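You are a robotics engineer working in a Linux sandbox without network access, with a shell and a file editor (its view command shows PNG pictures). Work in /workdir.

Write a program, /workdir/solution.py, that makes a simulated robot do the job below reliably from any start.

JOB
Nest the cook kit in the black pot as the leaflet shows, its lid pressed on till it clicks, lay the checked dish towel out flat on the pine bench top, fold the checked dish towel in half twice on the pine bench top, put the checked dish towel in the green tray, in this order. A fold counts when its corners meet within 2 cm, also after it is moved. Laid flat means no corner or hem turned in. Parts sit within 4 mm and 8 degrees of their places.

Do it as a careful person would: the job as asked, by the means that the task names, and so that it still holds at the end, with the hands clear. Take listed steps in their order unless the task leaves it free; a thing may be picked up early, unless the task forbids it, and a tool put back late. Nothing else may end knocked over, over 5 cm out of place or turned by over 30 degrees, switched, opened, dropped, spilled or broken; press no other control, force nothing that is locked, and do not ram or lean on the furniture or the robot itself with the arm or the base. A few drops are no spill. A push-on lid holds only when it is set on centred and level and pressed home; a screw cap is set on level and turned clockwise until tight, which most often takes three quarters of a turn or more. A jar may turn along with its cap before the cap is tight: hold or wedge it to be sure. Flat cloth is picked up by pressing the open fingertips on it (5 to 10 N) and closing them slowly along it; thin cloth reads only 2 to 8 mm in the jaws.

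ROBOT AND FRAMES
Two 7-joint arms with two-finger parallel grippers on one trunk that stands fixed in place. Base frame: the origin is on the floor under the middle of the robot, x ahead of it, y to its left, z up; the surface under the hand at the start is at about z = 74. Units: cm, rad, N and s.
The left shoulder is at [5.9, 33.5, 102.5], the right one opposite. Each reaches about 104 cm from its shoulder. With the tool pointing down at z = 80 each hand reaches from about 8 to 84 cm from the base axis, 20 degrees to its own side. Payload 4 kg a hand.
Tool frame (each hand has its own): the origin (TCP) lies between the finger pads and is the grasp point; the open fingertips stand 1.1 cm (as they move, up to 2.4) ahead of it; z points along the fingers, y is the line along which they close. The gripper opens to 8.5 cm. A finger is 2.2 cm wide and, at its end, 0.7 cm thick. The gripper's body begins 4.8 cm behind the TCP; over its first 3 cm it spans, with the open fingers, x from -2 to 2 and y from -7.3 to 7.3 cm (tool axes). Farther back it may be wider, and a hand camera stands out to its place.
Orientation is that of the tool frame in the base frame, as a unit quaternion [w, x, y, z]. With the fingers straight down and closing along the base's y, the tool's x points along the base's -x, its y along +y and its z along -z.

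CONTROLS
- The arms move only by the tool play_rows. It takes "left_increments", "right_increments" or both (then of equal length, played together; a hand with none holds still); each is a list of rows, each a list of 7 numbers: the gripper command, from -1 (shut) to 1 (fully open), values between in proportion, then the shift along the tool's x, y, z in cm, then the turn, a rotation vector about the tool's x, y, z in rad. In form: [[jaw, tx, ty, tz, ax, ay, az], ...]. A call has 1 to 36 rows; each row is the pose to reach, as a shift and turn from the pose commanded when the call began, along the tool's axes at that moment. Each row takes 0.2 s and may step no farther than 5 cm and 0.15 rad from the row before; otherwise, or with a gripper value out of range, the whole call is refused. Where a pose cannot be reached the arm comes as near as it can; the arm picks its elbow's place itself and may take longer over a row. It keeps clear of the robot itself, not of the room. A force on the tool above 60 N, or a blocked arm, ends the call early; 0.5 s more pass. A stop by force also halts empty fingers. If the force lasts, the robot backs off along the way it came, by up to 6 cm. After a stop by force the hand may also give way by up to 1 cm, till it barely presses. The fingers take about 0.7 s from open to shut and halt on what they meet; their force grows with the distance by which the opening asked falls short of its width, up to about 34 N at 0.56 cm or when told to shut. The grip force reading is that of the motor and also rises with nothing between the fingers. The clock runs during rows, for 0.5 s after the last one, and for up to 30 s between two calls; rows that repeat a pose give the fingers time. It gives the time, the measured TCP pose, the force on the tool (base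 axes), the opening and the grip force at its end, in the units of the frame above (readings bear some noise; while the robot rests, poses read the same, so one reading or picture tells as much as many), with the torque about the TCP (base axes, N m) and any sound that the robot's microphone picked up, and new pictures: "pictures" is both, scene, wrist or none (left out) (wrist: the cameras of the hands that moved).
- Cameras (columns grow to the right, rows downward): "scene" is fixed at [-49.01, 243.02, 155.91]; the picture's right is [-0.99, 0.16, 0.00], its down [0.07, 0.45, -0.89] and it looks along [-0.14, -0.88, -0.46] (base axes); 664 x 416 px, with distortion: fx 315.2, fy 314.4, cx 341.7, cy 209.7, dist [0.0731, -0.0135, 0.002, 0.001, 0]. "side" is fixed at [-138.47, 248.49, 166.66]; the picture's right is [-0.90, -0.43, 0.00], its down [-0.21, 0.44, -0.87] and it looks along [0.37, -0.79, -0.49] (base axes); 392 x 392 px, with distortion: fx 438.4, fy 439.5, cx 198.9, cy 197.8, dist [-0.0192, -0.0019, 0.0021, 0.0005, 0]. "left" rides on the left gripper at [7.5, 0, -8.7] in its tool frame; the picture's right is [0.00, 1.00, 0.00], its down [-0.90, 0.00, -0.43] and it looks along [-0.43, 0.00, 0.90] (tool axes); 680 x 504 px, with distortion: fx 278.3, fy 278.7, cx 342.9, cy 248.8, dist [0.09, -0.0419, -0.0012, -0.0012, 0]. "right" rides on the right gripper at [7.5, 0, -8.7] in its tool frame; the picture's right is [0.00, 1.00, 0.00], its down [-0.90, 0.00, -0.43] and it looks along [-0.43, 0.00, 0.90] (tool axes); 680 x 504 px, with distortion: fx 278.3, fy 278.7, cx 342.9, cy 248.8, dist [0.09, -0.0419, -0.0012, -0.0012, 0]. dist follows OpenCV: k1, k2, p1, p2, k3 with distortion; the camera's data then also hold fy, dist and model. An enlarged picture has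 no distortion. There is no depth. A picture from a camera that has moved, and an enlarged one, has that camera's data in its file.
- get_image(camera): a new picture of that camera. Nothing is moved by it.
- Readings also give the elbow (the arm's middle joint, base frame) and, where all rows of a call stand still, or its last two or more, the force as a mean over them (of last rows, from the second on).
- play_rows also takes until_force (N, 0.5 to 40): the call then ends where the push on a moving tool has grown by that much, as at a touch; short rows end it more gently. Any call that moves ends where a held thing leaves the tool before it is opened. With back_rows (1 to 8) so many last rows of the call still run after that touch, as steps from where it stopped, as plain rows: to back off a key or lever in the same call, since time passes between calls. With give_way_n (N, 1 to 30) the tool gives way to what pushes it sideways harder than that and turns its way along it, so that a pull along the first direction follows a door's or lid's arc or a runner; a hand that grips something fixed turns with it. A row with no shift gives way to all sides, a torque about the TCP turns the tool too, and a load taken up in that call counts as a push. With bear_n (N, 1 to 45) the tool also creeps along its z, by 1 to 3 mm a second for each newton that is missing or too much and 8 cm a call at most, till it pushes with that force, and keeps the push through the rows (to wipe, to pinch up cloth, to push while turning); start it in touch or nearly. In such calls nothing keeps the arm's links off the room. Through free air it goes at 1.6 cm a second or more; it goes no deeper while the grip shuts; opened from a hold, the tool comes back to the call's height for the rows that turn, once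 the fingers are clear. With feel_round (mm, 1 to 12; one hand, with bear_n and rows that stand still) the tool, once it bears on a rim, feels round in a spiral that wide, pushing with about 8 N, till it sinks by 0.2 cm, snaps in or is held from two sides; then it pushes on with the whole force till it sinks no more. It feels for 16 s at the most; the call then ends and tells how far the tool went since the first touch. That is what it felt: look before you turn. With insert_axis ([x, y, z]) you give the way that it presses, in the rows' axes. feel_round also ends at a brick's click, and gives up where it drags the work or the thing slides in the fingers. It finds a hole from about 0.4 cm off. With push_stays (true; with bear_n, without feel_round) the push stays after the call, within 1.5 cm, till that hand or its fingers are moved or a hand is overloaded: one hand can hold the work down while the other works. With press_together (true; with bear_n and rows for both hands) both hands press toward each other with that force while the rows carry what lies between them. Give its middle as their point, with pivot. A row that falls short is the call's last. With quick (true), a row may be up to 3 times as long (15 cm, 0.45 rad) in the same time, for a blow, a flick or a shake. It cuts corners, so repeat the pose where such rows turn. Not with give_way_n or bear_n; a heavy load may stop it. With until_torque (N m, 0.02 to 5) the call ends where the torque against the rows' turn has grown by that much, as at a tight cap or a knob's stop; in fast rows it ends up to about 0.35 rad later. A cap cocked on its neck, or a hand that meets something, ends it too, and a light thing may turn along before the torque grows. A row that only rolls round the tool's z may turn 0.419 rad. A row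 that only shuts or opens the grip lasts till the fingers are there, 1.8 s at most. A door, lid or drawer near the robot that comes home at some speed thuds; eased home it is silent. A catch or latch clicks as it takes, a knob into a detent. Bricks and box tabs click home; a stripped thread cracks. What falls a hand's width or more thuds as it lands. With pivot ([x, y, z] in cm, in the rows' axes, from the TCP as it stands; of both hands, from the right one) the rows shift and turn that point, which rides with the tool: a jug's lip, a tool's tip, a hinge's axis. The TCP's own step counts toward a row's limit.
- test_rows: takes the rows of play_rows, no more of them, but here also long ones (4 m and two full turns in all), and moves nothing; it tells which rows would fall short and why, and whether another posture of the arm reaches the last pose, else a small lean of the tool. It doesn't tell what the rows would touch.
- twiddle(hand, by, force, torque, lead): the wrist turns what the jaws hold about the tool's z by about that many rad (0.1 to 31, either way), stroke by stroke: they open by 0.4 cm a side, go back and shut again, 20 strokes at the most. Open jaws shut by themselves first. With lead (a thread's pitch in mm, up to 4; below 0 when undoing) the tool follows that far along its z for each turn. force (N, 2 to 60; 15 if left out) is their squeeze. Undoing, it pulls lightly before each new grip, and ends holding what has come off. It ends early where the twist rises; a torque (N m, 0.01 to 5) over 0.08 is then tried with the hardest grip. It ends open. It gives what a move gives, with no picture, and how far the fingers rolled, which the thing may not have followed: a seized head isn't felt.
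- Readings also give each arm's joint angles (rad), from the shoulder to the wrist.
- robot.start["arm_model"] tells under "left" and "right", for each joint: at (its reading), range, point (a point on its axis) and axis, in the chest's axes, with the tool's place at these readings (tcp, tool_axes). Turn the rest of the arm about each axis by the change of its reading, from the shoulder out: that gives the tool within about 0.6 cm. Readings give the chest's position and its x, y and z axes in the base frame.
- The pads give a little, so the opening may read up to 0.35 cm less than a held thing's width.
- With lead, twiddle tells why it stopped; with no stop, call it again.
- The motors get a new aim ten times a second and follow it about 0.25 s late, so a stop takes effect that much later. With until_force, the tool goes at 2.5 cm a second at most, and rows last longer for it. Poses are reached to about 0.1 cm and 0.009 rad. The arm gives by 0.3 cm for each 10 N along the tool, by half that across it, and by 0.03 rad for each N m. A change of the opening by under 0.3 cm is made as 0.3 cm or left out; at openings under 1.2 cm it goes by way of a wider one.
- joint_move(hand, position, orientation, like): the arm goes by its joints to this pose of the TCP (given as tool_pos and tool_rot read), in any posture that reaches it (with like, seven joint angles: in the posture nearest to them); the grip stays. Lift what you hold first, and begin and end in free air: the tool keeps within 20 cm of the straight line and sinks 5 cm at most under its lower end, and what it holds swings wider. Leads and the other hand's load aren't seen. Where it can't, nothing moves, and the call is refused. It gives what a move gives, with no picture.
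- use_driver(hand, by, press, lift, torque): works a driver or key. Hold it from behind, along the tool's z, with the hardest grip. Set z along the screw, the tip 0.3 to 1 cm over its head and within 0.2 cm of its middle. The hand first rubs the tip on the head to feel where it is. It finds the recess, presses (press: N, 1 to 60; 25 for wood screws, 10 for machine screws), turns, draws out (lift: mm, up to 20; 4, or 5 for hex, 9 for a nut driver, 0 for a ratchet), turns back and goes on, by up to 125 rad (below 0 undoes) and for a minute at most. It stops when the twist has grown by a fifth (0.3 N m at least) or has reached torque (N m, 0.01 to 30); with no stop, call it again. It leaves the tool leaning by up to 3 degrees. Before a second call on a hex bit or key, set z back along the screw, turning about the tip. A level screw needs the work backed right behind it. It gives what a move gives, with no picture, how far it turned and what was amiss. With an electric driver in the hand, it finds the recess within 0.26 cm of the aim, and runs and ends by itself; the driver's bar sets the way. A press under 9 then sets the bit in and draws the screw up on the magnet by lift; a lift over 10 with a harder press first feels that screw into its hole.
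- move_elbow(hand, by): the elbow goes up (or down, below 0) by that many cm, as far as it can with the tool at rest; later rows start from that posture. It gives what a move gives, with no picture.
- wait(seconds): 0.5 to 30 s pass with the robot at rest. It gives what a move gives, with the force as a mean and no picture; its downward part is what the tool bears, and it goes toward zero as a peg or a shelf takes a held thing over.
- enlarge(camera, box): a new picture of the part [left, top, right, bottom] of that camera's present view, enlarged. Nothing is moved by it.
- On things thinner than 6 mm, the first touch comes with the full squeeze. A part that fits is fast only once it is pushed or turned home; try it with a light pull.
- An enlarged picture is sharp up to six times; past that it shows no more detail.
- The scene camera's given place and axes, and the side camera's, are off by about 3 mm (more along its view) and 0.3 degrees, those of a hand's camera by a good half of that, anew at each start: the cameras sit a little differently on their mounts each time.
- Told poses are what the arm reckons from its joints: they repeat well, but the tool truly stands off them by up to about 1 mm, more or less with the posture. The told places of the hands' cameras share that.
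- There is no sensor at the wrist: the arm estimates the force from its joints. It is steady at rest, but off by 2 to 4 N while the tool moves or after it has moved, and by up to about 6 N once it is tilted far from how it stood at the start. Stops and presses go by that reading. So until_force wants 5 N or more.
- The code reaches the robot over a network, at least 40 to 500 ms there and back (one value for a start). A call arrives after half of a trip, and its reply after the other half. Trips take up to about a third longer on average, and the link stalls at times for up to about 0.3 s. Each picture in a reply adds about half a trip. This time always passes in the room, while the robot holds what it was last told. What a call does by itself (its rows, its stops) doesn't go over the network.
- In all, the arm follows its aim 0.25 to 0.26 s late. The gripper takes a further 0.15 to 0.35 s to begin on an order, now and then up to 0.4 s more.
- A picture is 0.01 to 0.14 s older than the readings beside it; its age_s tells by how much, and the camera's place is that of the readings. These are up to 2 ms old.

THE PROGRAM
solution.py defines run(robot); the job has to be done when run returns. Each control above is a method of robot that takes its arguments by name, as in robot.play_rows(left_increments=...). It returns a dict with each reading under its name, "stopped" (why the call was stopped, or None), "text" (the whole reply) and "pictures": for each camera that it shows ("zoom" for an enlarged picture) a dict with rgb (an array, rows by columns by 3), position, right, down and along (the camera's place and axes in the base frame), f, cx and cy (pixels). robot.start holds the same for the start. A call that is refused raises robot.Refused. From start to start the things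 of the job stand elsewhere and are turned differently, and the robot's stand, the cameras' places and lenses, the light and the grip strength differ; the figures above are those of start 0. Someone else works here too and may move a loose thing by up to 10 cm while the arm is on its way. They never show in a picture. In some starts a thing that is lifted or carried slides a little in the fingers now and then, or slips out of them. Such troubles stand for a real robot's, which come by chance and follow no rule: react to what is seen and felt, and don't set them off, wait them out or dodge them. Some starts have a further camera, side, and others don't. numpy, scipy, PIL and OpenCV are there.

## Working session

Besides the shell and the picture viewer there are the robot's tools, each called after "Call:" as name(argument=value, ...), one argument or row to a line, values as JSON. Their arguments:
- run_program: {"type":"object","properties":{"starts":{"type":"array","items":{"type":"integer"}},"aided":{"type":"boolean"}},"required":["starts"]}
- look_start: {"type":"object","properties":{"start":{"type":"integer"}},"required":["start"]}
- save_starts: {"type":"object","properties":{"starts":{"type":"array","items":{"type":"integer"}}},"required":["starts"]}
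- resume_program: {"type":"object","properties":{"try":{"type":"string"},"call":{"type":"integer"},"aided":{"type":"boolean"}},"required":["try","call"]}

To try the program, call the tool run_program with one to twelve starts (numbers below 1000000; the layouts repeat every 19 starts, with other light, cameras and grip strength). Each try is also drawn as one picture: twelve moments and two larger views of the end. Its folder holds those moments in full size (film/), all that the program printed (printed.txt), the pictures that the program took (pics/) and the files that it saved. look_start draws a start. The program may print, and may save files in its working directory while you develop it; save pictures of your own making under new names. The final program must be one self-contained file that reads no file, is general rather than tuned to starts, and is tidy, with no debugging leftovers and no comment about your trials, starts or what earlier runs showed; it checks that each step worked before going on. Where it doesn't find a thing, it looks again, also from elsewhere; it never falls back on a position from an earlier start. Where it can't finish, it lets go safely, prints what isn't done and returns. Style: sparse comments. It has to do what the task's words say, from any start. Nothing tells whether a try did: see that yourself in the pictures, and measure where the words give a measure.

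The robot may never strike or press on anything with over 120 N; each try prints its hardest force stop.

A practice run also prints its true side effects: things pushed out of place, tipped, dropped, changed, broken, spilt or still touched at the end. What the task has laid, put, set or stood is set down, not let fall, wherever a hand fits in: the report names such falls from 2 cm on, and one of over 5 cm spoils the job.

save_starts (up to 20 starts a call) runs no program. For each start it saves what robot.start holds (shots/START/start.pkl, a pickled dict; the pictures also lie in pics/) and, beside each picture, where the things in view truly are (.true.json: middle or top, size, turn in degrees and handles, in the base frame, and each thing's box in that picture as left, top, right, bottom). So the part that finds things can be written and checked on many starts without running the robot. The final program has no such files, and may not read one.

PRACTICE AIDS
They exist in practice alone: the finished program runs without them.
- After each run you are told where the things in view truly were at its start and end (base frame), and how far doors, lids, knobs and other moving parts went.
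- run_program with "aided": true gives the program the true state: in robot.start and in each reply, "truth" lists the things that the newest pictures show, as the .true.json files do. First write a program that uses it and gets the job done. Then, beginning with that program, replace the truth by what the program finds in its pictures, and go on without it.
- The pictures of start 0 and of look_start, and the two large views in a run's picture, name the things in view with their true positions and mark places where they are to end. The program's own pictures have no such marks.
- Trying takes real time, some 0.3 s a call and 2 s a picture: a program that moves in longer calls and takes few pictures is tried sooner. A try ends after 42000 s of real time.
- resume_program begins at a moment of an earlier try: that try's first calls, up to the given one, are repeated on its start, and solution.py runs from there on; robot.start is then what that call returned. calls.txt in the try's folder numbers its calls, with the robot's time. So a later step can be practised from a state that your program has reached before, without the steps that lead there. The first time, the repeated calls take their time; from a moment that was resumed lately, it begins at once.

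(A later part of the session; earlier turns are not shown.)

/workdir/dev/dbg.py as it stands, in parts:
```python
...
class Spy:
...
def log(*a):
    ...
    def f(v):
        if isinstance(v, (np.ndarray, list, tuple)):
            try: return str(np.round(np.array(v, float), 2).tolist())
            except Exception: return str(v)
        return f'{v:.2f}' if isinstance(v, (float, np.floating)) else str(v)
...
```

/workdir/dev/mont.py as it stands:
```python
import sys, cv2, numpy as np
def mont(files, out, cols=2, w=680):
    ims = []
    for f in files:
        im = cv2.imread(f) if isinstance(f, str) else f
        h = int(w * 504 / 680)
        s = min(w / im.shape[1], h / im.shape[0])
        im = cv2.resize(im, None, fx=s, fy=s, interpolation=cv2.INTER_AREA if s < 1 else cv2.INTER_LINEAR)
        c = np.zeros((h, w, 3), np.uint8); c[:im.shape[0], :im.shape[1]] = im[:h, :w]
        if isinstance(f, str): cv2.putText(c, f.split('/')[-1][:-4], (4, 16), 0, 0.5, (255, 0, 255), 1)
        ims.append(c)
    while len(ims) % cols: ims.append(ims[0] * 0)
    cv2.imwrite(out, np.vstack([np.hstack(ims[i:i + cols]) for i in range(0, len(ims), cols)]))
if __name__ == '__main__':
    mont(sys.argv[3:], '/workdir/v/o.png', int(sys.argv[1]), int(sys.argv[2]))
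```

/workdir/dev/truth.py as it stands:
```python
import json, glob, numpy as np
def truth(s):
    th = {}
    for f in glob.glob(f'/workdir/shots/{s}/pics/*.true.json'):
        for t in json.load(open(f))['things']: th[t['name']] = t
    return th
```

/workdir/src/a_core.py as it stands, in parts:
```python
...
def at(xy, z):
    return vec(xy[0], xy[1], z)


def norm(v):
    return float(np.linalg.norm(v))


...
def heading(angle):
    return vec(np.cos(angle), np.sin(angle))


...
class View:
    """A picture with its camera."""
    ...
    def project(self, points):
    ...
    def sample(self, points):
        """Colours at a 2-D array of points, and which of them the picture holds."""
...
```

```bash
cd /workdir && head -n 7 runs/021_start5/log.txt | cut -c1-150; grep -h -E "gripped|lifted|over" runs/021_start{1,5,13}/log.txt | awk '{$1="";$2="";$3=""; print}' | cut -c1-70 | paste - - - | cut -c1-200; cat > /tmp/a.py <<'EOF'
import pickle, numpy as np
for s in range(19):
    p=pickle.load(open(f'shots/{s}/start.pkl','rb'))
    print(s, np.round(p['left_joint angles'],1), np.round(p['right_joint angles'],1), np.round(p['left_tool_pos']), np.round(p['right_tool_pos']), p['left_tool_rot'], p['right_tool_rot'])
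m=p['arm_model']['left']
print([j['range'] for j in m['joints']] if 'joints' in m else m)
print([x for x in p['text'].split('\n') if 'allow' in x])
EOF
python3 /tmp/a.py
```

```text
[14 24s p6] windscreen ring [51.1, 27.0, 77.7] yaw 1.66 lean [0.0, 0.0] None
[16 26s p7]   gripped [-0.02, -0.11, -2.86] 0 gap 6.92 0.10
[18 28s p8]   lifted [-0.02, -0.2, -2.74] 0 gap 6.92 0.00
[22 32s p10]   over [-0.06, -0.13, -2.82] 0 gap 6.92 0.10
[23 34s p10]   down 7.02 True
[27 37s p11]   placed [-0.2, 0.5, 5.4] 16 pot [0.3, -0.5, 0.0]
[32 45s p13] brass dish [27.6, 26.5, 75.9] yaw -0.31 lean [-0.06, 0.02] None
   gripped [-0.05, 0.05, -2.84] 1 gap 6.90 0.20	   lifted [0.05, 0.03, -2.78] 1 gap 6.90 0.00	   over [0.05, 0.1, -2.79] 1 gap 6.90 0.10
   gripped [-0.07, -0.03, -2.5] 0 gap 6.12 0.10	   lifted [-0.05, -0.07, -2.49] 0 gap 6.12 0.20	   over [-0.08, -0.03, -2.51] 0 gap 6.12 0.10
   gripped [0.0, -0.02, -3.87] 0 gap 4.72 20.30	   lifted [0.01, -0.03, -3.93] 0 gap 4.72 19.90	   over [-0.01, 0.06, -3.94] 0 gap 4.72 20.70
   orange flame cover [46.3, 12.5, 76.7] yaw 0.12 lean [0.0, 0.0] None	   gripped [0.04, -0.07, -2.92] 0 gap 1.36 34.20	   lifted [0.0, 0.02, -2.93] 1 gap 1.36 34.70
   over [0.08, -0.01, -2.97] 0 gap 1.36 34.50	   gripped [-0.03, 0.0, -2.2] 0 gap 2.77 20.20	   lifted [-0.04, 0.0, -2.24] 1 gap 2.77 20.70
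   over [-0.02, 0.02, -2.12] 0 gap 2.77 20.40	   gripped [-0.01, -0.03, -2.62] 0 gap 2.15 34.90	   lifted [-0.02, -0.07, -2.64] 0 gap 2.15 34.30
   over [-0.05, -0.02, -2.59] 0 gap 2.15 34.30	   gripped [-0.02, -0.11, -2.86] 0 gap 6.92 0.10	   lifted [-0.02, -0.2, -2.74] 0 gap 6.92 0.00
   over [-0.06, -0.13, -2.82] 0 gap 6.92 0.10	   gripped [-0.04, 0.12, -2.51] 1 gap 6.08 0.10	   lifted [-0.06, 0.12, -2.47] 1 gap 6.08 0.00
   over [-0.04, 0.14, -2.56] 0 gap 6.08 0.00	   gripped [0.16, 0.14, -3.85] 0 gap 4.76 17.70	   lifted [0.14, 0.04, -3.93] 0 gap 4.76 17.00
   over [0.21, 0.04, -3.87] 0 gap 4.76 17.60	   orange flame cover [41.3, 12.5, 76.7] yaw 0.08 lean [0.0, 0.0] None	   gripped [-0.06, 0.06, -3.05] 0 gap 1.36 35.70
   lifted [-0.15, 0.1, -3.03] 1 gap 1.36 36.00	   over [-0.04, 0.17, -3.05] 0 gap 1.36 35.70	   gripped [0.07, 0.13, -2.23] 0 gap 2.76 17.70
   lifted [0.07, 0.1, -2.21] 0 gap 2.76 18.00	   over [0.03, 0.11, -2.2] 0 gap 2.76 17.60	   gripped [-0.05, 0.1, -2.65] 0 gap 2.16 36.40
   lifted [-0.07, 0.04, -2.6] 0 gap 2.16 36.10	   over [-0.1, 0.12, -2.63] 0 gap 2.16 35.70	   gripped [-0.01, 0.05, -2.81] 1 gap 6.91 0.10
   lifted [-0.01, 0.0, -2.78] 2 gap 6.91 0.10	   over [-0.07, 0.01, -2.85] 2 gap 6.91 0.10	   gripped [-0.03, 0.0, -2.39] 1 gap 6.19 0.10
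   lifted [-0.05, 0.04, -2.46] 2 gap 6.19 0.10	   over [0.0, -0.08, -2.44] 1 gap 6.19 0.10	   gripped [-0.15, 0.02, -3.84] 0 gap 4.63 4.10
   lifted [-0.14, 0.0, -3.93] 0 gap 4.63 4.20	   over [-0.18, 0.04, -3.87] 0 gap 4.63 3.70	   orange flame cover [41.3, 12.5, 76.7] yaw 0.12 lean [0.0, 0.0] None
   gripped [-0.05, -0.04, -2.92] 0 gap 1.37 20.80	   lifted [-0.1, -0.03, -2.89] 0 gap 1.37 21.10	   over [-0.03, 0.02, -2.91] 0 gap 1.37 21.00
   gripped [-0.05, -0.09, -2.19] 0 gap 2.76 19.90	   lifted [0.04, -0.07, -2.13] 0 gap 2.76 20.70	   over [0.02, -0.04, -2.18] 0 gap 2.76 20.40
   gripped [-0.02, 0.07, -2.61] 0 gap 2.16 21.10	   lifted [-0.04, 0.11, -2.63] 1 gap 2.16 21.10	   over [-0.05, -0.04, -2.57] 0 gap 2.16 20.80
0 [-0.1  0.5 -0.7  1.5  0.3  1.3  2.6] [-0.3  0.6 -1.   1.4  0.5  1.4  2.4] [ 50.  20. 101.] [ 50. -21. 102.] [0.0, 0.0, 1.0, 0.0] [0.0, 0.0, 1.0, 0.0]
1 [-0.3  0.4 -0.7  1.6  0.3  1.3  2.7] [-0.1  0.5 -0.8  1.3  0.4  1.4  2.5] [ 48.  25. 101.] [ 51. -17. 104.] [0.0, 0.0, 1.0, 0.001] [-0.001, 0.0, 1.0, -0.001]
2 [ 0.4  0.4  0.9  1.5 -0.4  1.4 -2.6] [ 0.5  0.4 -0.1  1.3  0.   1.4  2.5] [ 50.  43. 104.] [ 46.  -7. 107.] [0.0, 0.001, 1.0, 0.0] [-0.001, 0.001, 1.0, 0.001]
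3 [ 0.1  0.2  0.5  1.5 -0.1  1.5 -2.8] [ 0.7  0.3 -0.1  1.5  0.   1.4  2.4] [ 45.  44. 109.] [ 38.  -3. 105.] [-0.001, -0.001, 1.0, -0.001] [0.001, 0.0, 1.0, 0.0]
4 [-0.6  0.5 -1.2  1.4  0.4  1.5  2.6] [-0.   0.3 -0.6  1.4  0.2  1.5  2.5] [ 47.  28. 108.] [ 44. -15. 110.] [0.001, -0.001, 1.0, 0.0] [0.0, 0.0, 1.0, 0.0]
5 [-0.1  0.3 -0.3  1.4  0.1  1.5  2.9] [-0.   0.5 -0.7  1.3  0.3  1.4  2.5] [ 47.  28. 109.] [ 52. -15. 104.] [0.0, 0.001, 1.0, 0.0] [0.001, 0.0, 1.0, 0.0]
6 [-0.2  0.5 -0.7  1.4  0.3  1.4  2.6] [ 0.2  0.4 -0.5  1.3  0.2  1.5  2.5] [ 51.  20. 105.] [ 45. -11. 110.] [0.001, 0.0, 1.0, 0.0] [0.001, 0.0, 1.0, 0.0]
7 [-0.3  0.4 -0.7  1.6  0.2  1.3  2.7] [ 0.1  0.3 -0.6  1.3  0.2  1.5  2.5] [ 48.  26. 103.] [ 44. -12. 110.] [0.0, -0.001, 1.0, 0.0] [0.0, 0.0, 1.0, 0.0]
8 [ 0.7  0.2  1.1  1.5 -0.2  1.5 -2.8] [ 0.7  0.3 -0.1  1.5  0.   1.4  2.4] [ 44.  39. 110.] [ 37.  -4. 106.] [0.001, 0.001, 1.0, 0.0] [0.0, 0.0, 1.0, 0.0]
9 [-0.9  0.7 -1.7  1.6  0.7  1.6  2.4] [ 0.1  0.4 -0.7  1.4  0.2  1.4  2.4] [ 44.  31. 107.] [ 45. -12. 106.] [0.001, -0.001, 1.0, 0.0] [0.0, 0.0, 1.0, 0.0]
10 [-0.   0.2 -0.5  1.5  0.1  1.5  2.6] [-0.4  0.6 -1.1  1.4  0.5  1.5  2.5] [ 43.  18. 109.] [ 50. -22. 105.] [0.001, -0.001, 1.0, -0.001] [0.001, 0.0, 1.0, 0.0]
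11 [ 0.6  0.4  1.1  1.3 -0.4  1.6 -2.6] [ 0.1  0.6 -0.6  1.3  0.3  1.4  2.5] [ 50.  38. 110.] [ 53. -13. 102.] [0.0, -0.001, 1.0, 0.001] [0.0, 0.0, 1.0, 0.0]
12 [ 0.6  0.4  1.2  1.4 -0.4  1.5 -2.6] [ 0.3  0.4 -0.3  1.3  0.1  1.4  2.5] [ 49.  39. 108.] [ 45.  -8. 106.] [0.0, -0.001, 1.0, 0.0] [0.0, 0.0, 1.0, 0.0]
13 [ 2.3 -0.8  1.4  1.7  0.8  1.6  2.2] [ 0.3  0.4 -0.4  1.4  0.1  1.4  2.5] [ 46.  29. 102.] [ 45. -10. 107.] [0.0, -0.001, 1.0, -0.001] [0.0, 0.0, 1.0, 0.0]
14 [ 0.5  0.6  1.1  1.4 -0.5  1.4 -2.6] [ 0.2  0.6 -0.5  1.2  0.3  1.4  2.5] [ 55.  39. 101.] [ 54.  -9. 101.] [0.0, 0.0, 1.0, 0.0] [0.0, 0.001, 1.0, 0.001]
15 [-0.6  0.6 -1.2  1.4  0.5  1.5  2.6] [-0.1  0.5 -0.7  1.3  0.3  1.4  2.5] [ 50.  31. 106.] [ 52. -17. 103.] [0.001, -0.001, 1.0, 0.0] [0.0, 0.0, 1.0, 0.0]
16 [ 2.3 -0.8  1.3  1.5  0.7  1.8  2.3] [ 0.6  0.3 -0.2  1.6  0.1  1.3  2.4] [ 45.  31. 110.] [ 37.  -5. 103.] [0.001, -0.001, 1.0, -0.001] [0.001, 0.0, 1.0, 0.001]
17 [ 0.7  0.5  1.1  1.4 -0.4  1.5 -2.7] [ 0.6  0.3 -0.2  1.5  0.1  1.4  2.4] [ 52.  32. 106.] [ 37.  -5. 105.] [0.0, 0.0, 1.0, 0.0] [0.001, 0.0, 1.0, -0.001]
18 [-0.9  0.6 -1.7  1.5  0.6  1.7  2.4] [ 0.7  0.3 -0.   1.3  0.   1.5  2.4] [ 44.  32. 111.] [ 37.  -4. 110.] [0.001, -0.001, 1.0, 0.0] [0.0, 0.0, 1.0, 0.0]
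{'at': [-0.88226, 0.62448, -1.66033, 1.45683, 0.62971, 1.71409, 2.44608], 'range': [[-3.05433, 3.05433], [-2.19911, 2.19911], [-3.05433, 3.05433], [0.03491, 2.53073], [-3.05433, 3.05433], [-2.04204, 2.04204], [-3.05433, 3.05433]], 'point': [[6.0, 33.0, -12.84], [5.58, 33.34, 0.0], [12.91, 43.25, 17.07], [20.35, 52.38, 34.51], [35.83, 38.83, 37.88], [43.88, 32.11, 39.41], [43.89, 32.09, 22.67]], 'axis': [[0.0, 0.0, -1.0], [-0.7722, 0.6353, 0.0], [0.3715, 0.4515, 0.8112], [0.5824, 0.5671, -0.5824], [0.7606, -0.633, 0.1442], [0.6396, 0.7687, 0.0005], [0.0015, -0.0005, -1.0]], 'slides': [False, False, False, False, False, False, False], 'tcp': [43.91, 32.08, 8.46], 'tool_axes': [[-1.0, -0.0016, -0.0015], [-0.0016, 1.0, -0.0005], [0.0015, -0.0005, -1.0]]}
[]
```

```bash
cd /workdir && cat > dev/keep.py <<'EOF'
import pickle, cv2, numpy as np, sys
sys.path.insert(0, '/workdir/dev')
from mont import mont
def load(run):
    K = pickle.load(open(f'/workdir/runs/{run}/keep.pkl', 'rb'))
    return K
def pic(e, cam=None):
    p = e['pictures'][cam or next(iter(e['pictures']))]
    return dict(p, rgb=cv2.imdecode(p['rgb'], 1)) if p['rgb'].ndim < 3 else p
def tr(e):
    return {t['name']: t for t in e['truth'] or []}
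def bgr(p, text=None):
    im = np.ascontiguousarray(np.clip(p['rgb'] if isinstance(p, dict) else p, 0, 255).astype(np.uint8)[..., ::-1])
    if text: cv2.putText(im, text, (4, 18), 0, 0.6, (255, 0, 255), 2)
    return im
def show(ims, cols=4, w=480):
    mont(ims, '/workdir/v/o.png', cols, w)
EOF
cat > /tmp/a.py <<'EOF'
import sys; sys.path.insert(0,'/workdir/dev')
from keep import *
ims=[]
for s in (1,5,13,18):
    K=load(f'021_start{s}')
    for tag in ['overview','top windscreen ring','top purple can stove','top white fuel measure','near purple can stove','potview windscreen ring']:
        e=[e for e in K if e['tag']==tag][0]; ims.append(bgr(pic(e)))
show(ims,6,330)
EOF
python3 /tmp/a.py
```

```text
(no output)
```

View /workdir/v/o.png

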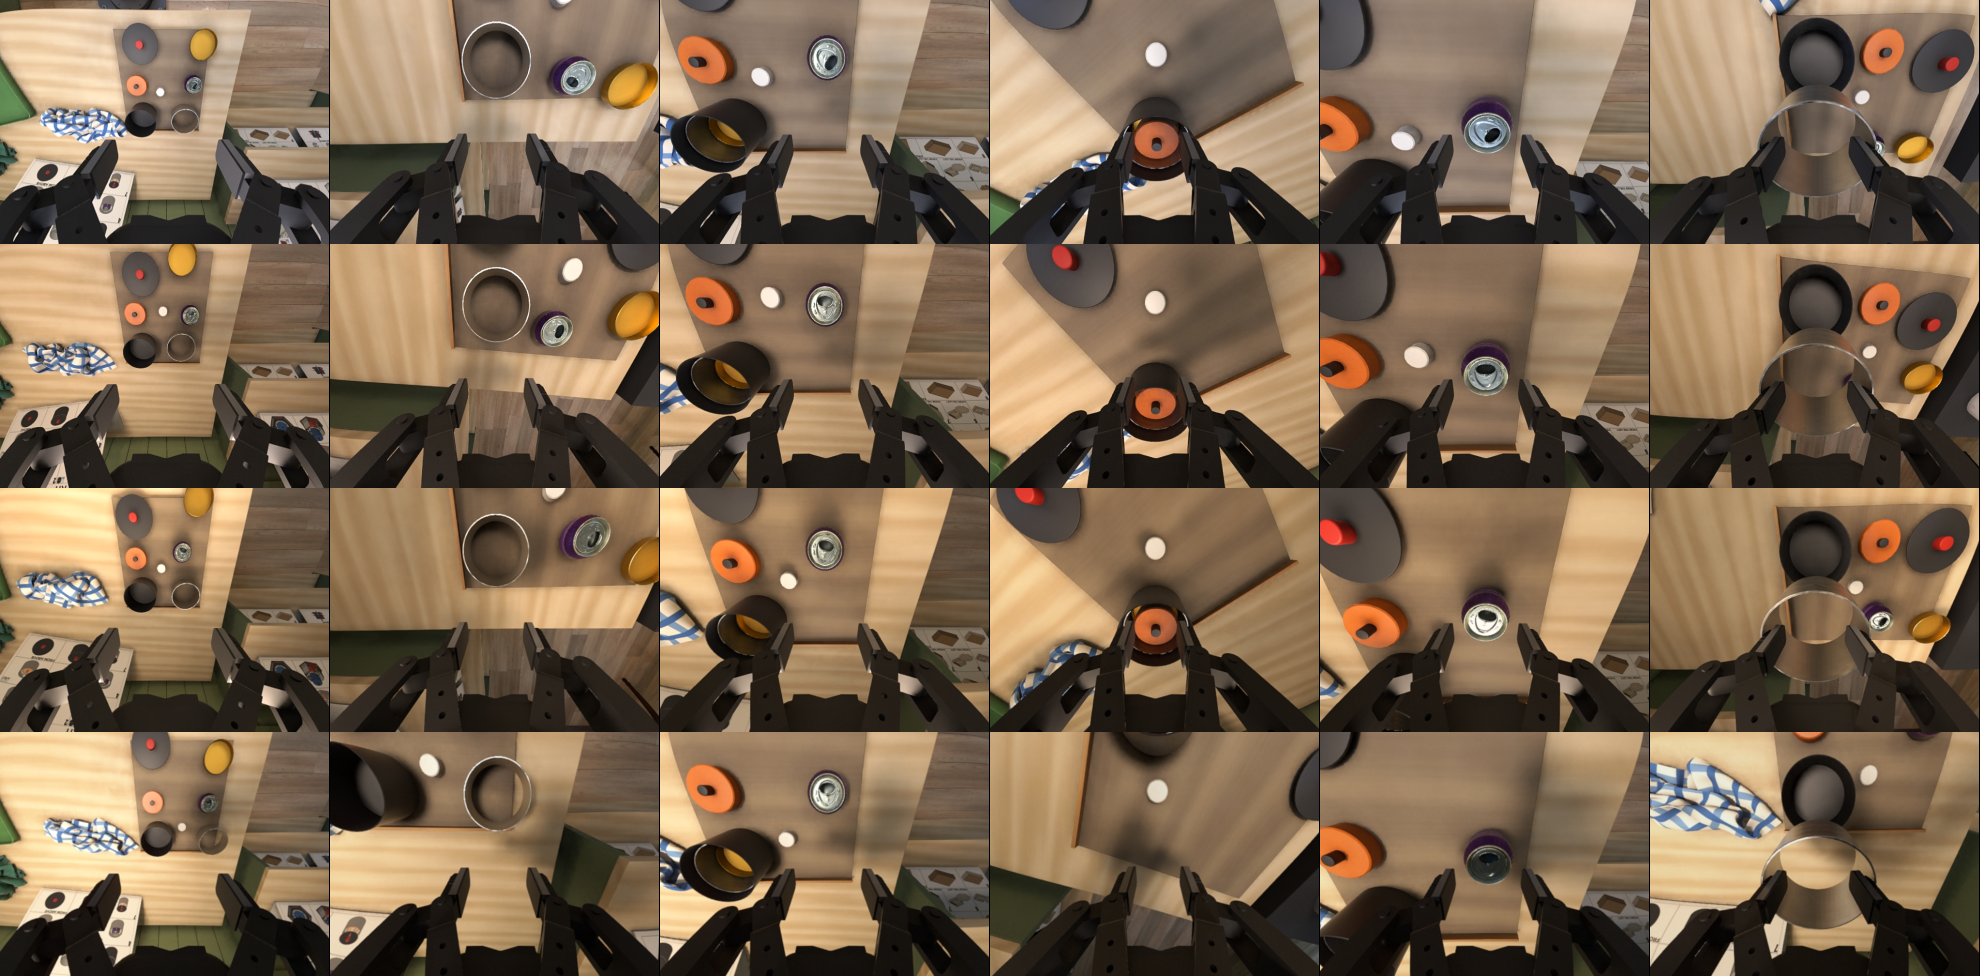

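```bash
cd /workdir && cat > src/b_see.py <<'EOF'


class Grid:
    """A square-celled map of a level patch; rows run along x, columns along y."""

    def __init__(self, low, high, cell):
        self.low, self.cell = np.asarray(low, float), cell
        self.shape = tuple(np.ceil((np.asarray(high) - self.low) / cell).astype(int))
        self.xy = self.place(np.moveaxis(np.indices(self.shape), 0, -1))

    def place(self, index):
        return self.low + np.asarray(index) * self.cell

    def index(self, xy):
        return (np.asarray(xy)[..., :2] - self.low) / self.cell

    def points(self, z):
        return np.dstack([self.xy, np.full(self.shape, z)])

    def read(self, layer, xy):
        index = np.moveaxis(self.index(xy), -1, 0)
        flat = ndimage.map_coordinates(layer.astype(np.float32), index.reshape(2, -1), order=1)
        return flat.reshape(index.shape[1:])

    def disc(self, outer, inner=-1.0):
        """Offsets of a kernel's cells, and weights that average over a ring."""
        reach = int(np.ceil(outer / self.cell)) + 1
        offsets = np.moveaxis(np.mgrid[-reach:reach + 1, -reach:reach + 1], 0, -1) * self.cell
        radius = np.linalg.norm(offsets, axis=-1)
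        weight = np.clip(np.minimum(outer - radius, radius - inner) / self.cell + 0.5, 0, 1)
        return offsets, (weight / weight.sum()).astype(np.float32)

    def ring_mean(self, layer, outer, inner=-1.0):
        return correlate(layer, self.disc(outer, inner)[1])


def correlate(layer, kernel):
    return cv2.filter2D(layer.astype(np.float32), -1, kernel.astype(np.float32), borderType=cv2.BORDER_CONSTANT)


def blur(layer, sigma):
    return cv2.GaussianBlur(layer.astype(np.float32), (0, 0), sigma)


def ramp(value, low, high):
    return np.clip((value - low) / (high - low), 0, 1)


def log_colour(colours):
    return np.log(colours + 14.0)


def edge_field(colours, seen, soft=0.035):
    """Edge direction as a doubled angle, of length near 1 on a clear edge."""
    smooth = blur(log_colour(colours), 0.8)
    dx, dy = np.gradient(smooth, axis=(0, 1))
    xx, yy, xy = (blur((a * b).mean(-1), 0.8) for a, b in ((dx, dx), (dy, dy), (dx, dy)))
    scale = seen / (xx + yy + soft ** 2)
    return (xx - yy) * scale, 2 * xy * scale


def circle_evidence(grid, colours, seen, radius):
    """For each cell, how much of a circle round it lies on edges that run along it."""
    cosine, sine = edge_field(colours, seen)
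    offsets, weight = grid.disc(radius + 0.1, radius - 0.1)
    angle = 2 * np.arctan2(offsets[..., 1], offsets[..., 0])
    return correlate(cosine, weight * np.cos(angle)) + correlate(sine, weight * np.sin(angle))
EOF
cat > /tmp/a.py <<'EOF'
import sys; sys.path.insert(0,'/workdir/dev')
from keep import *
from truth import truth
exec(open('/workdir/src/a_core.py').read()+open('/workdir/src/b_see.py').read())
P={'black billy pot':(5.0,7.8),'windscreen ring':(4.6,5.6),'brass dish':(3.8,2.0),'purple can stove':(2.35,4.5),'orange flame cover':(3.25,2.0),'white fuel measure':(1.4,1.6),'billy lid':(5.2,0.9)}
g=Grid((20,-12),(76,58),0.12)
import glob
items=[(s,pickle.load(open(f'/workdir/shots/{s}/start.pkl','rb'))['pictures']['left'],truth(s)) for s in range(19)]
for d in sorted(glob.glob('/workdir/runs/021_start*')):
    e=[e for e in load(d.split('/')[-1]) if e['tag']=='overview'][0]; s=int(d.split('start')[-1]); items.append((100+s,pic(e),truth(s)))
for s,p,T in items:
    v=View(p); out=[]
    for n,(R,H) in P.items():
        col,seen=v.sample(g.points(74.9+H)); ev=circle_evidence(g,col,seen,R)
        c=np.array(T[n]['centre'][:2]); near=np.linalg.norm(g.xy-c,axis=-1)<1.0
        far=np.linalg.norm(g.xy-c,axis=-1)>2
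        out.append(f"{ev[near].max():.2f}/{ev[far].max():.2f}")
    print(s,' '.join(out))
EOF
python3 /tmp/a.py
```

```text
0 0.92/0.46 0.81/0.70 0.22/0.63 0.91/0.48 0.88/0.61 0.96/0.63 0.15/0.83
1 0.72/0.51 0.91/0.57 0.66/0.59 0.87/0.47 0.90/0.68 0.94/0.75 0.52/0.92
2 0.90/0.49 0.83/0.86 0.95/0.63 0.86/0.52 0.86/0.82 0.95/0.64 0.89/0.85
3 0.91/0.54 0.86/0.72 0.96/0.62 0.88/0.51 0.86/0.78 0.94/0.70 0.72/0.86
4 0.86/0.47 0.88/0.75 0.92/0.61 0.86/0.48 0.85/0.66 0.94/0.72 0.74/0.86
5 0.89/0.55 0.91/0.61 0.43/0.60 0.93/0.47 0.89/0.64 0.95/0.75 0.54/0.91
6 0.86/0.46 0.89/0.59 0.06/0.66 0.88/0.51 0.91/0.53 0.95/0.63 0.26/0.89
7 0.78/0.47 0.83/0.80 0.62/0.60 0.82/0.52 0.88/0.61 0.95/0.73 0.79/0.84
8 0.90/0.62 0.82/0.82 0.95/0.52 0.84/0.48 0.82/0.68 0.92/0.73 0.81/0.80
9 0.90/0.62 0.84/0.70 0.68/0.58 0.83/0.52 0.84/0.64 0.95/0.72 0.52/0.85
10 0.87/0.48 0.85/0.69 0.88/0.52 0.82/0.49 0.69/0.53 0.84/0.64 0.68/0.84
11 0.85/0.51 0.87/0.63 0.33/0.59 0.87/0.49 0.85/0.65 0.94/0.65 0.45/0.85
12 0.93/0.55 0.83/0.69 0.74/0.60 0.89/0.51 0.80/0.69 0.94/0.70 0.67/0.83
13 0.86/0.51 0.92/0.49 0.28/0.55 0.90/0.50 0.87/0.63 0.95/0.74 0.49/0.94
14 0.94/0.62 0.96/0.50 0.00/0.64 0.72/0.49 0.67/0.66 0.49/0.72 0.00/0.96
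15 0.91/0.49 0.86/0.69 0.00/0.61 0.89/0.52 0.86/0.66 0.95/0.73 0.37/0.87
16 0.88/0.62 0.93/0.81 0.93/0.59 0.88/0.49 0.88/0.68 0.95/0.73 0.79/0.92
17 0.89/0.54 0.91/0.62 0.59/0.60 0.90/0.48 0.88/0.60 0.96/0.77 0.46/0.90
18 0.88/0.57 0.77/0.70 0.94/0.56 0.80/0.47 0.84/0.66 0.93/0.75 0.53/0.73
101 0.84/0.57 0.90/0.75 0.92/0.50 0.84/0.46 0.88/0.63 0.92/0.64 0.72/0.88
110 0.84/0.49 0.87/0.72 0.89/0.52 0.71/0.49 0.72/0.54 0.89/0.66 0.68/0.84
111 0.82/0.48 0.74/0.71 0.92/0.64 0.85/0.45 0.88/0.69 0.93/0.68 0.70/0.69
113 0.80/0.51 0.91/0.78 0.58/0.53 0.87/0.46 0.86/0.54 0.94/0.77 0.76/0.87
114 0.85/0.49 0.90/0.68 0.90/0.63 0.82/0.47 0.89/0.61 0.95/0.73 0.54/0.88
115 0.83/0.52 0.73/0.75 0.61/0.56 0.87/0.47 0.87/0.60 0.94/0.74 0.73/0.66
117 0.80/0.46 0.81/0.69 0.84/0.49 0.80/0.46 0.85/0.52 0.95/0.66 0.70/0.76
118 0.85/0.54 0.73/0.75 0.94/0.69 0.71/0.44 0.85/0.75 0.92/0.75 0.49/0.69
102 0.80/0.51 0.68/0.82 0.84/0.45 0.80/0.48 0.83/0.54 0.94/0.69 0.83/0.62
103 0.85/0.45 0.82/0.73 0.92/0.62 0.81/0.51 0.86/0.69 0.95/0.72 0.73/0.79
105 0.86/0.59 0.88/0.71 0.68/0.61 0.89/0.46 0.90/0.62 0.95/0.69 0.71/0.86
108 0.81/0.47 0.78/0.78 0.95/0.64 0.80/0.51 0.84/0.83 0.93/0.67 0.79/0.72
```

```bash
cd /workdir && cat > /tmp/a.py <<'EOF'
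import sys; sys.path.insert(0,'/workdir/dev')
from keep import *
from truth import truth
exec(open('/workdir/src/a_core.py').read()+open('/workdir/src/b_see.py').read())
REG={'pot':('black billy pot',7.8,4.0,4.8),'dish':('brass dish',2,0,3.3),'dishrim':('brass dish',2,3.2,3.7),'stove':('purple can stove',3.5,2.4,2.8),'stovetop':('purple can stove',4.5,0,2.2),'cover':('orange flame cover',2,1.5,3.0),'meas':('white fuel measure',1.6,0,1.1),'lid':('billy lid',0.9,2.5,4.8),'knob':('billy lid',2.8,0,0.8)}
import glob, collections
items=[(pickle.load(open(f'/workdir/shots/{s}/start.pkl','rb'))['pictures']['left'],truth(s)) for s in range(19)]
for d in sorted(glob.glob('/workdir/runs/021_start*')):
    for e in load(d.split('/')[-1]):
        if e['tag'].startswith(('overview','top','pot')) and not e['tag'].startswith('potv'): items.append((pic(e),tr(e)))
S=collections.defaultdict(list)
def feat(c):
    l=log_colour(c); return np.stack([l.mean(-1), l[...,0]-l[...,1], l[...,2]-l[...,1]],-1)
for p,T in items:
    v=View(p)
    top=v.rgb[:280].reshape(-1,3); f=feat(top)
    warm=(f[:,1]>0.02)&(f[:,2]<-0.02)
    ref=np.median(f[warm],0); S['ref'].append(ref)
    for k,(n,H,r0,r1) in REG.items():
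        if n not in T: continue
        c=np.array(T[n]['centre'][:2])
        if k!='pot' and 'black billy pot' in T and norm(c-T['black billy pot']['centre'][:2])<2: continue
        pts=at(c,74.9+H)+np.array([[at(heading(a)*r,0) for a in np.linspace(0,6.28,40)] for r in np.linspace(r0,r1,6)])
        col,seen=v.sample(pts); px=v.project(pts)
        if seen.mean()<0.7 or px[...,1].max()>300: continue
        S[k].append(np.median(feat(col)[seen],0)-ref)
for k,v in S.items():
    v=np.array(v); print(f'{k:9s}',len(v),*[np.round(np.percentile(v[:,i],[0,10,50,90,100]),2) for i in range(3)])
EOF
python3 /tmp/a.py
```

```text
ref       71 [4.55 4.69 4.87 5.09 5.27] [0.08 0.13 0.17 0.19 0.21] [-0.6  -0.28 -0.24 -0.16 -0.13]
pot       37 [-1.54 -1.41 -1.25 -0.98 -0.81] [-0.15 -0.11 -0.09 -0.05  0.02] [0.14 0.15 0.17 0.2  0.61]
stove     46 [-0.92 -0.64 -0.42 -0.16 -0.06] [-0.1  -0.01  0.02  0.08  0.13] [0.09 0.14 0.18 0.25 0.62]
stovetop  46 [-0.76 -0.34  0.05  0.44  0.67] [-0.32 -0.2  -0.19 -0.16 -0.15] [0.12 0.14 0.16 0.18 0.61]
cover     47 [-0.14  0.01  0.16  0.3   0.35] [0.07 0.16 0.35 0.43 0.45] [-0.5  -0.36 -0.23 -0.1   0.32]
meas      55 [-0.24  0.31  0.61  0.78  0.84] [-0.23 -0.17 -0.12 -0.1  -0.08] [0.13 0.14 0.16 0.22 0.61]
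dish      32 [-0.32 -0.11  0.15  0.44  0.68] [-0.17 -0.08  0.1   0.14  0.2 ] [-0.82 -0.67 -0.63 -0.39 -0.18]
dishrim   29 [-0.69 -0.41 -0.21  0.22  0.42] [-0.1   0.03  0.12  0.16  0.18] [-0.69 -0.67 -0.62 -0.52 -0.18]
lid       32 [-0.73 -0.51 -0.27 -0.16 -0.07] [-0.21 -0.11 -0.1  -0.08 -0.06] [0.16 0.17 0.18 0.19 0.63]
knob      36 [-0.45 -0.22 -0.1   0.04  0.13] [0.42 0.63 0.73 0.87 0.94] [0.06 0.09 0.11 0.13 0.56]
```

```bash
cd /workdir && cat > /tmp/a.py <<'EOF'
import sys; sys.path.insert(0,'/workdir/dev')
from keep import *
exec(open('/workdir/src/a_core.py').read()+open('/workdir/src/b_see.py').read())
P={'windscreen ring':(4.6,5.6,5.6),'brass dish':(3.8,2.0,2.0),'purple can stove':(2.35,4.5,4.5),'orange flame cover':(3.25,2.0,3.6),'white fuel measure':(1.4,1.6,1.6),'billy lid':(5.2,0.9,2.8),'black billy pot':(5.0,7.8,7.8)}
rows=[]
for n,(R,H,Ht) in P.items():
    row=[]
    for s in (1,18):
        K=load(f'021_start{s}')
        for tag in (['top '+n,'near '+n,'held '+n,'placed '+n] if 'pot' not in n else ['pot','potview windscreen ring','potview billy lid','placed brass dish']):
            e=[e for e in K if e['tag']==tag][0]; v=View(pic(e)); T=tr(e)
            if n not in T: row.append(np.zeros((240,240,3),np.uint8)); continue
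            c=np.array(T[n]['centre']); w=R*1.3
            g=Grid(c[:2]-w,c[:2]+w+1e-6,2*w/239); col,seen=v.sample(g.points(c[2]-Ht/2+H))
            im=bgr(col*seen[...,None])[:240,:240].copy()
            for a in np.arange(0,6.28,0.3): cv2.circle(im,tuple(g.index(c[:2]+heading(a)*R)[::-1].round().astype(int).tolist()),1,(0,255,0),-1)
            row.append(im)
    rows.append(np.hstack(row))
cv2.imwrite('/workdir/v/o.png',np.vstack(rows))
EOF
python3 /tmp/a.py
```

```text
(no output)
```

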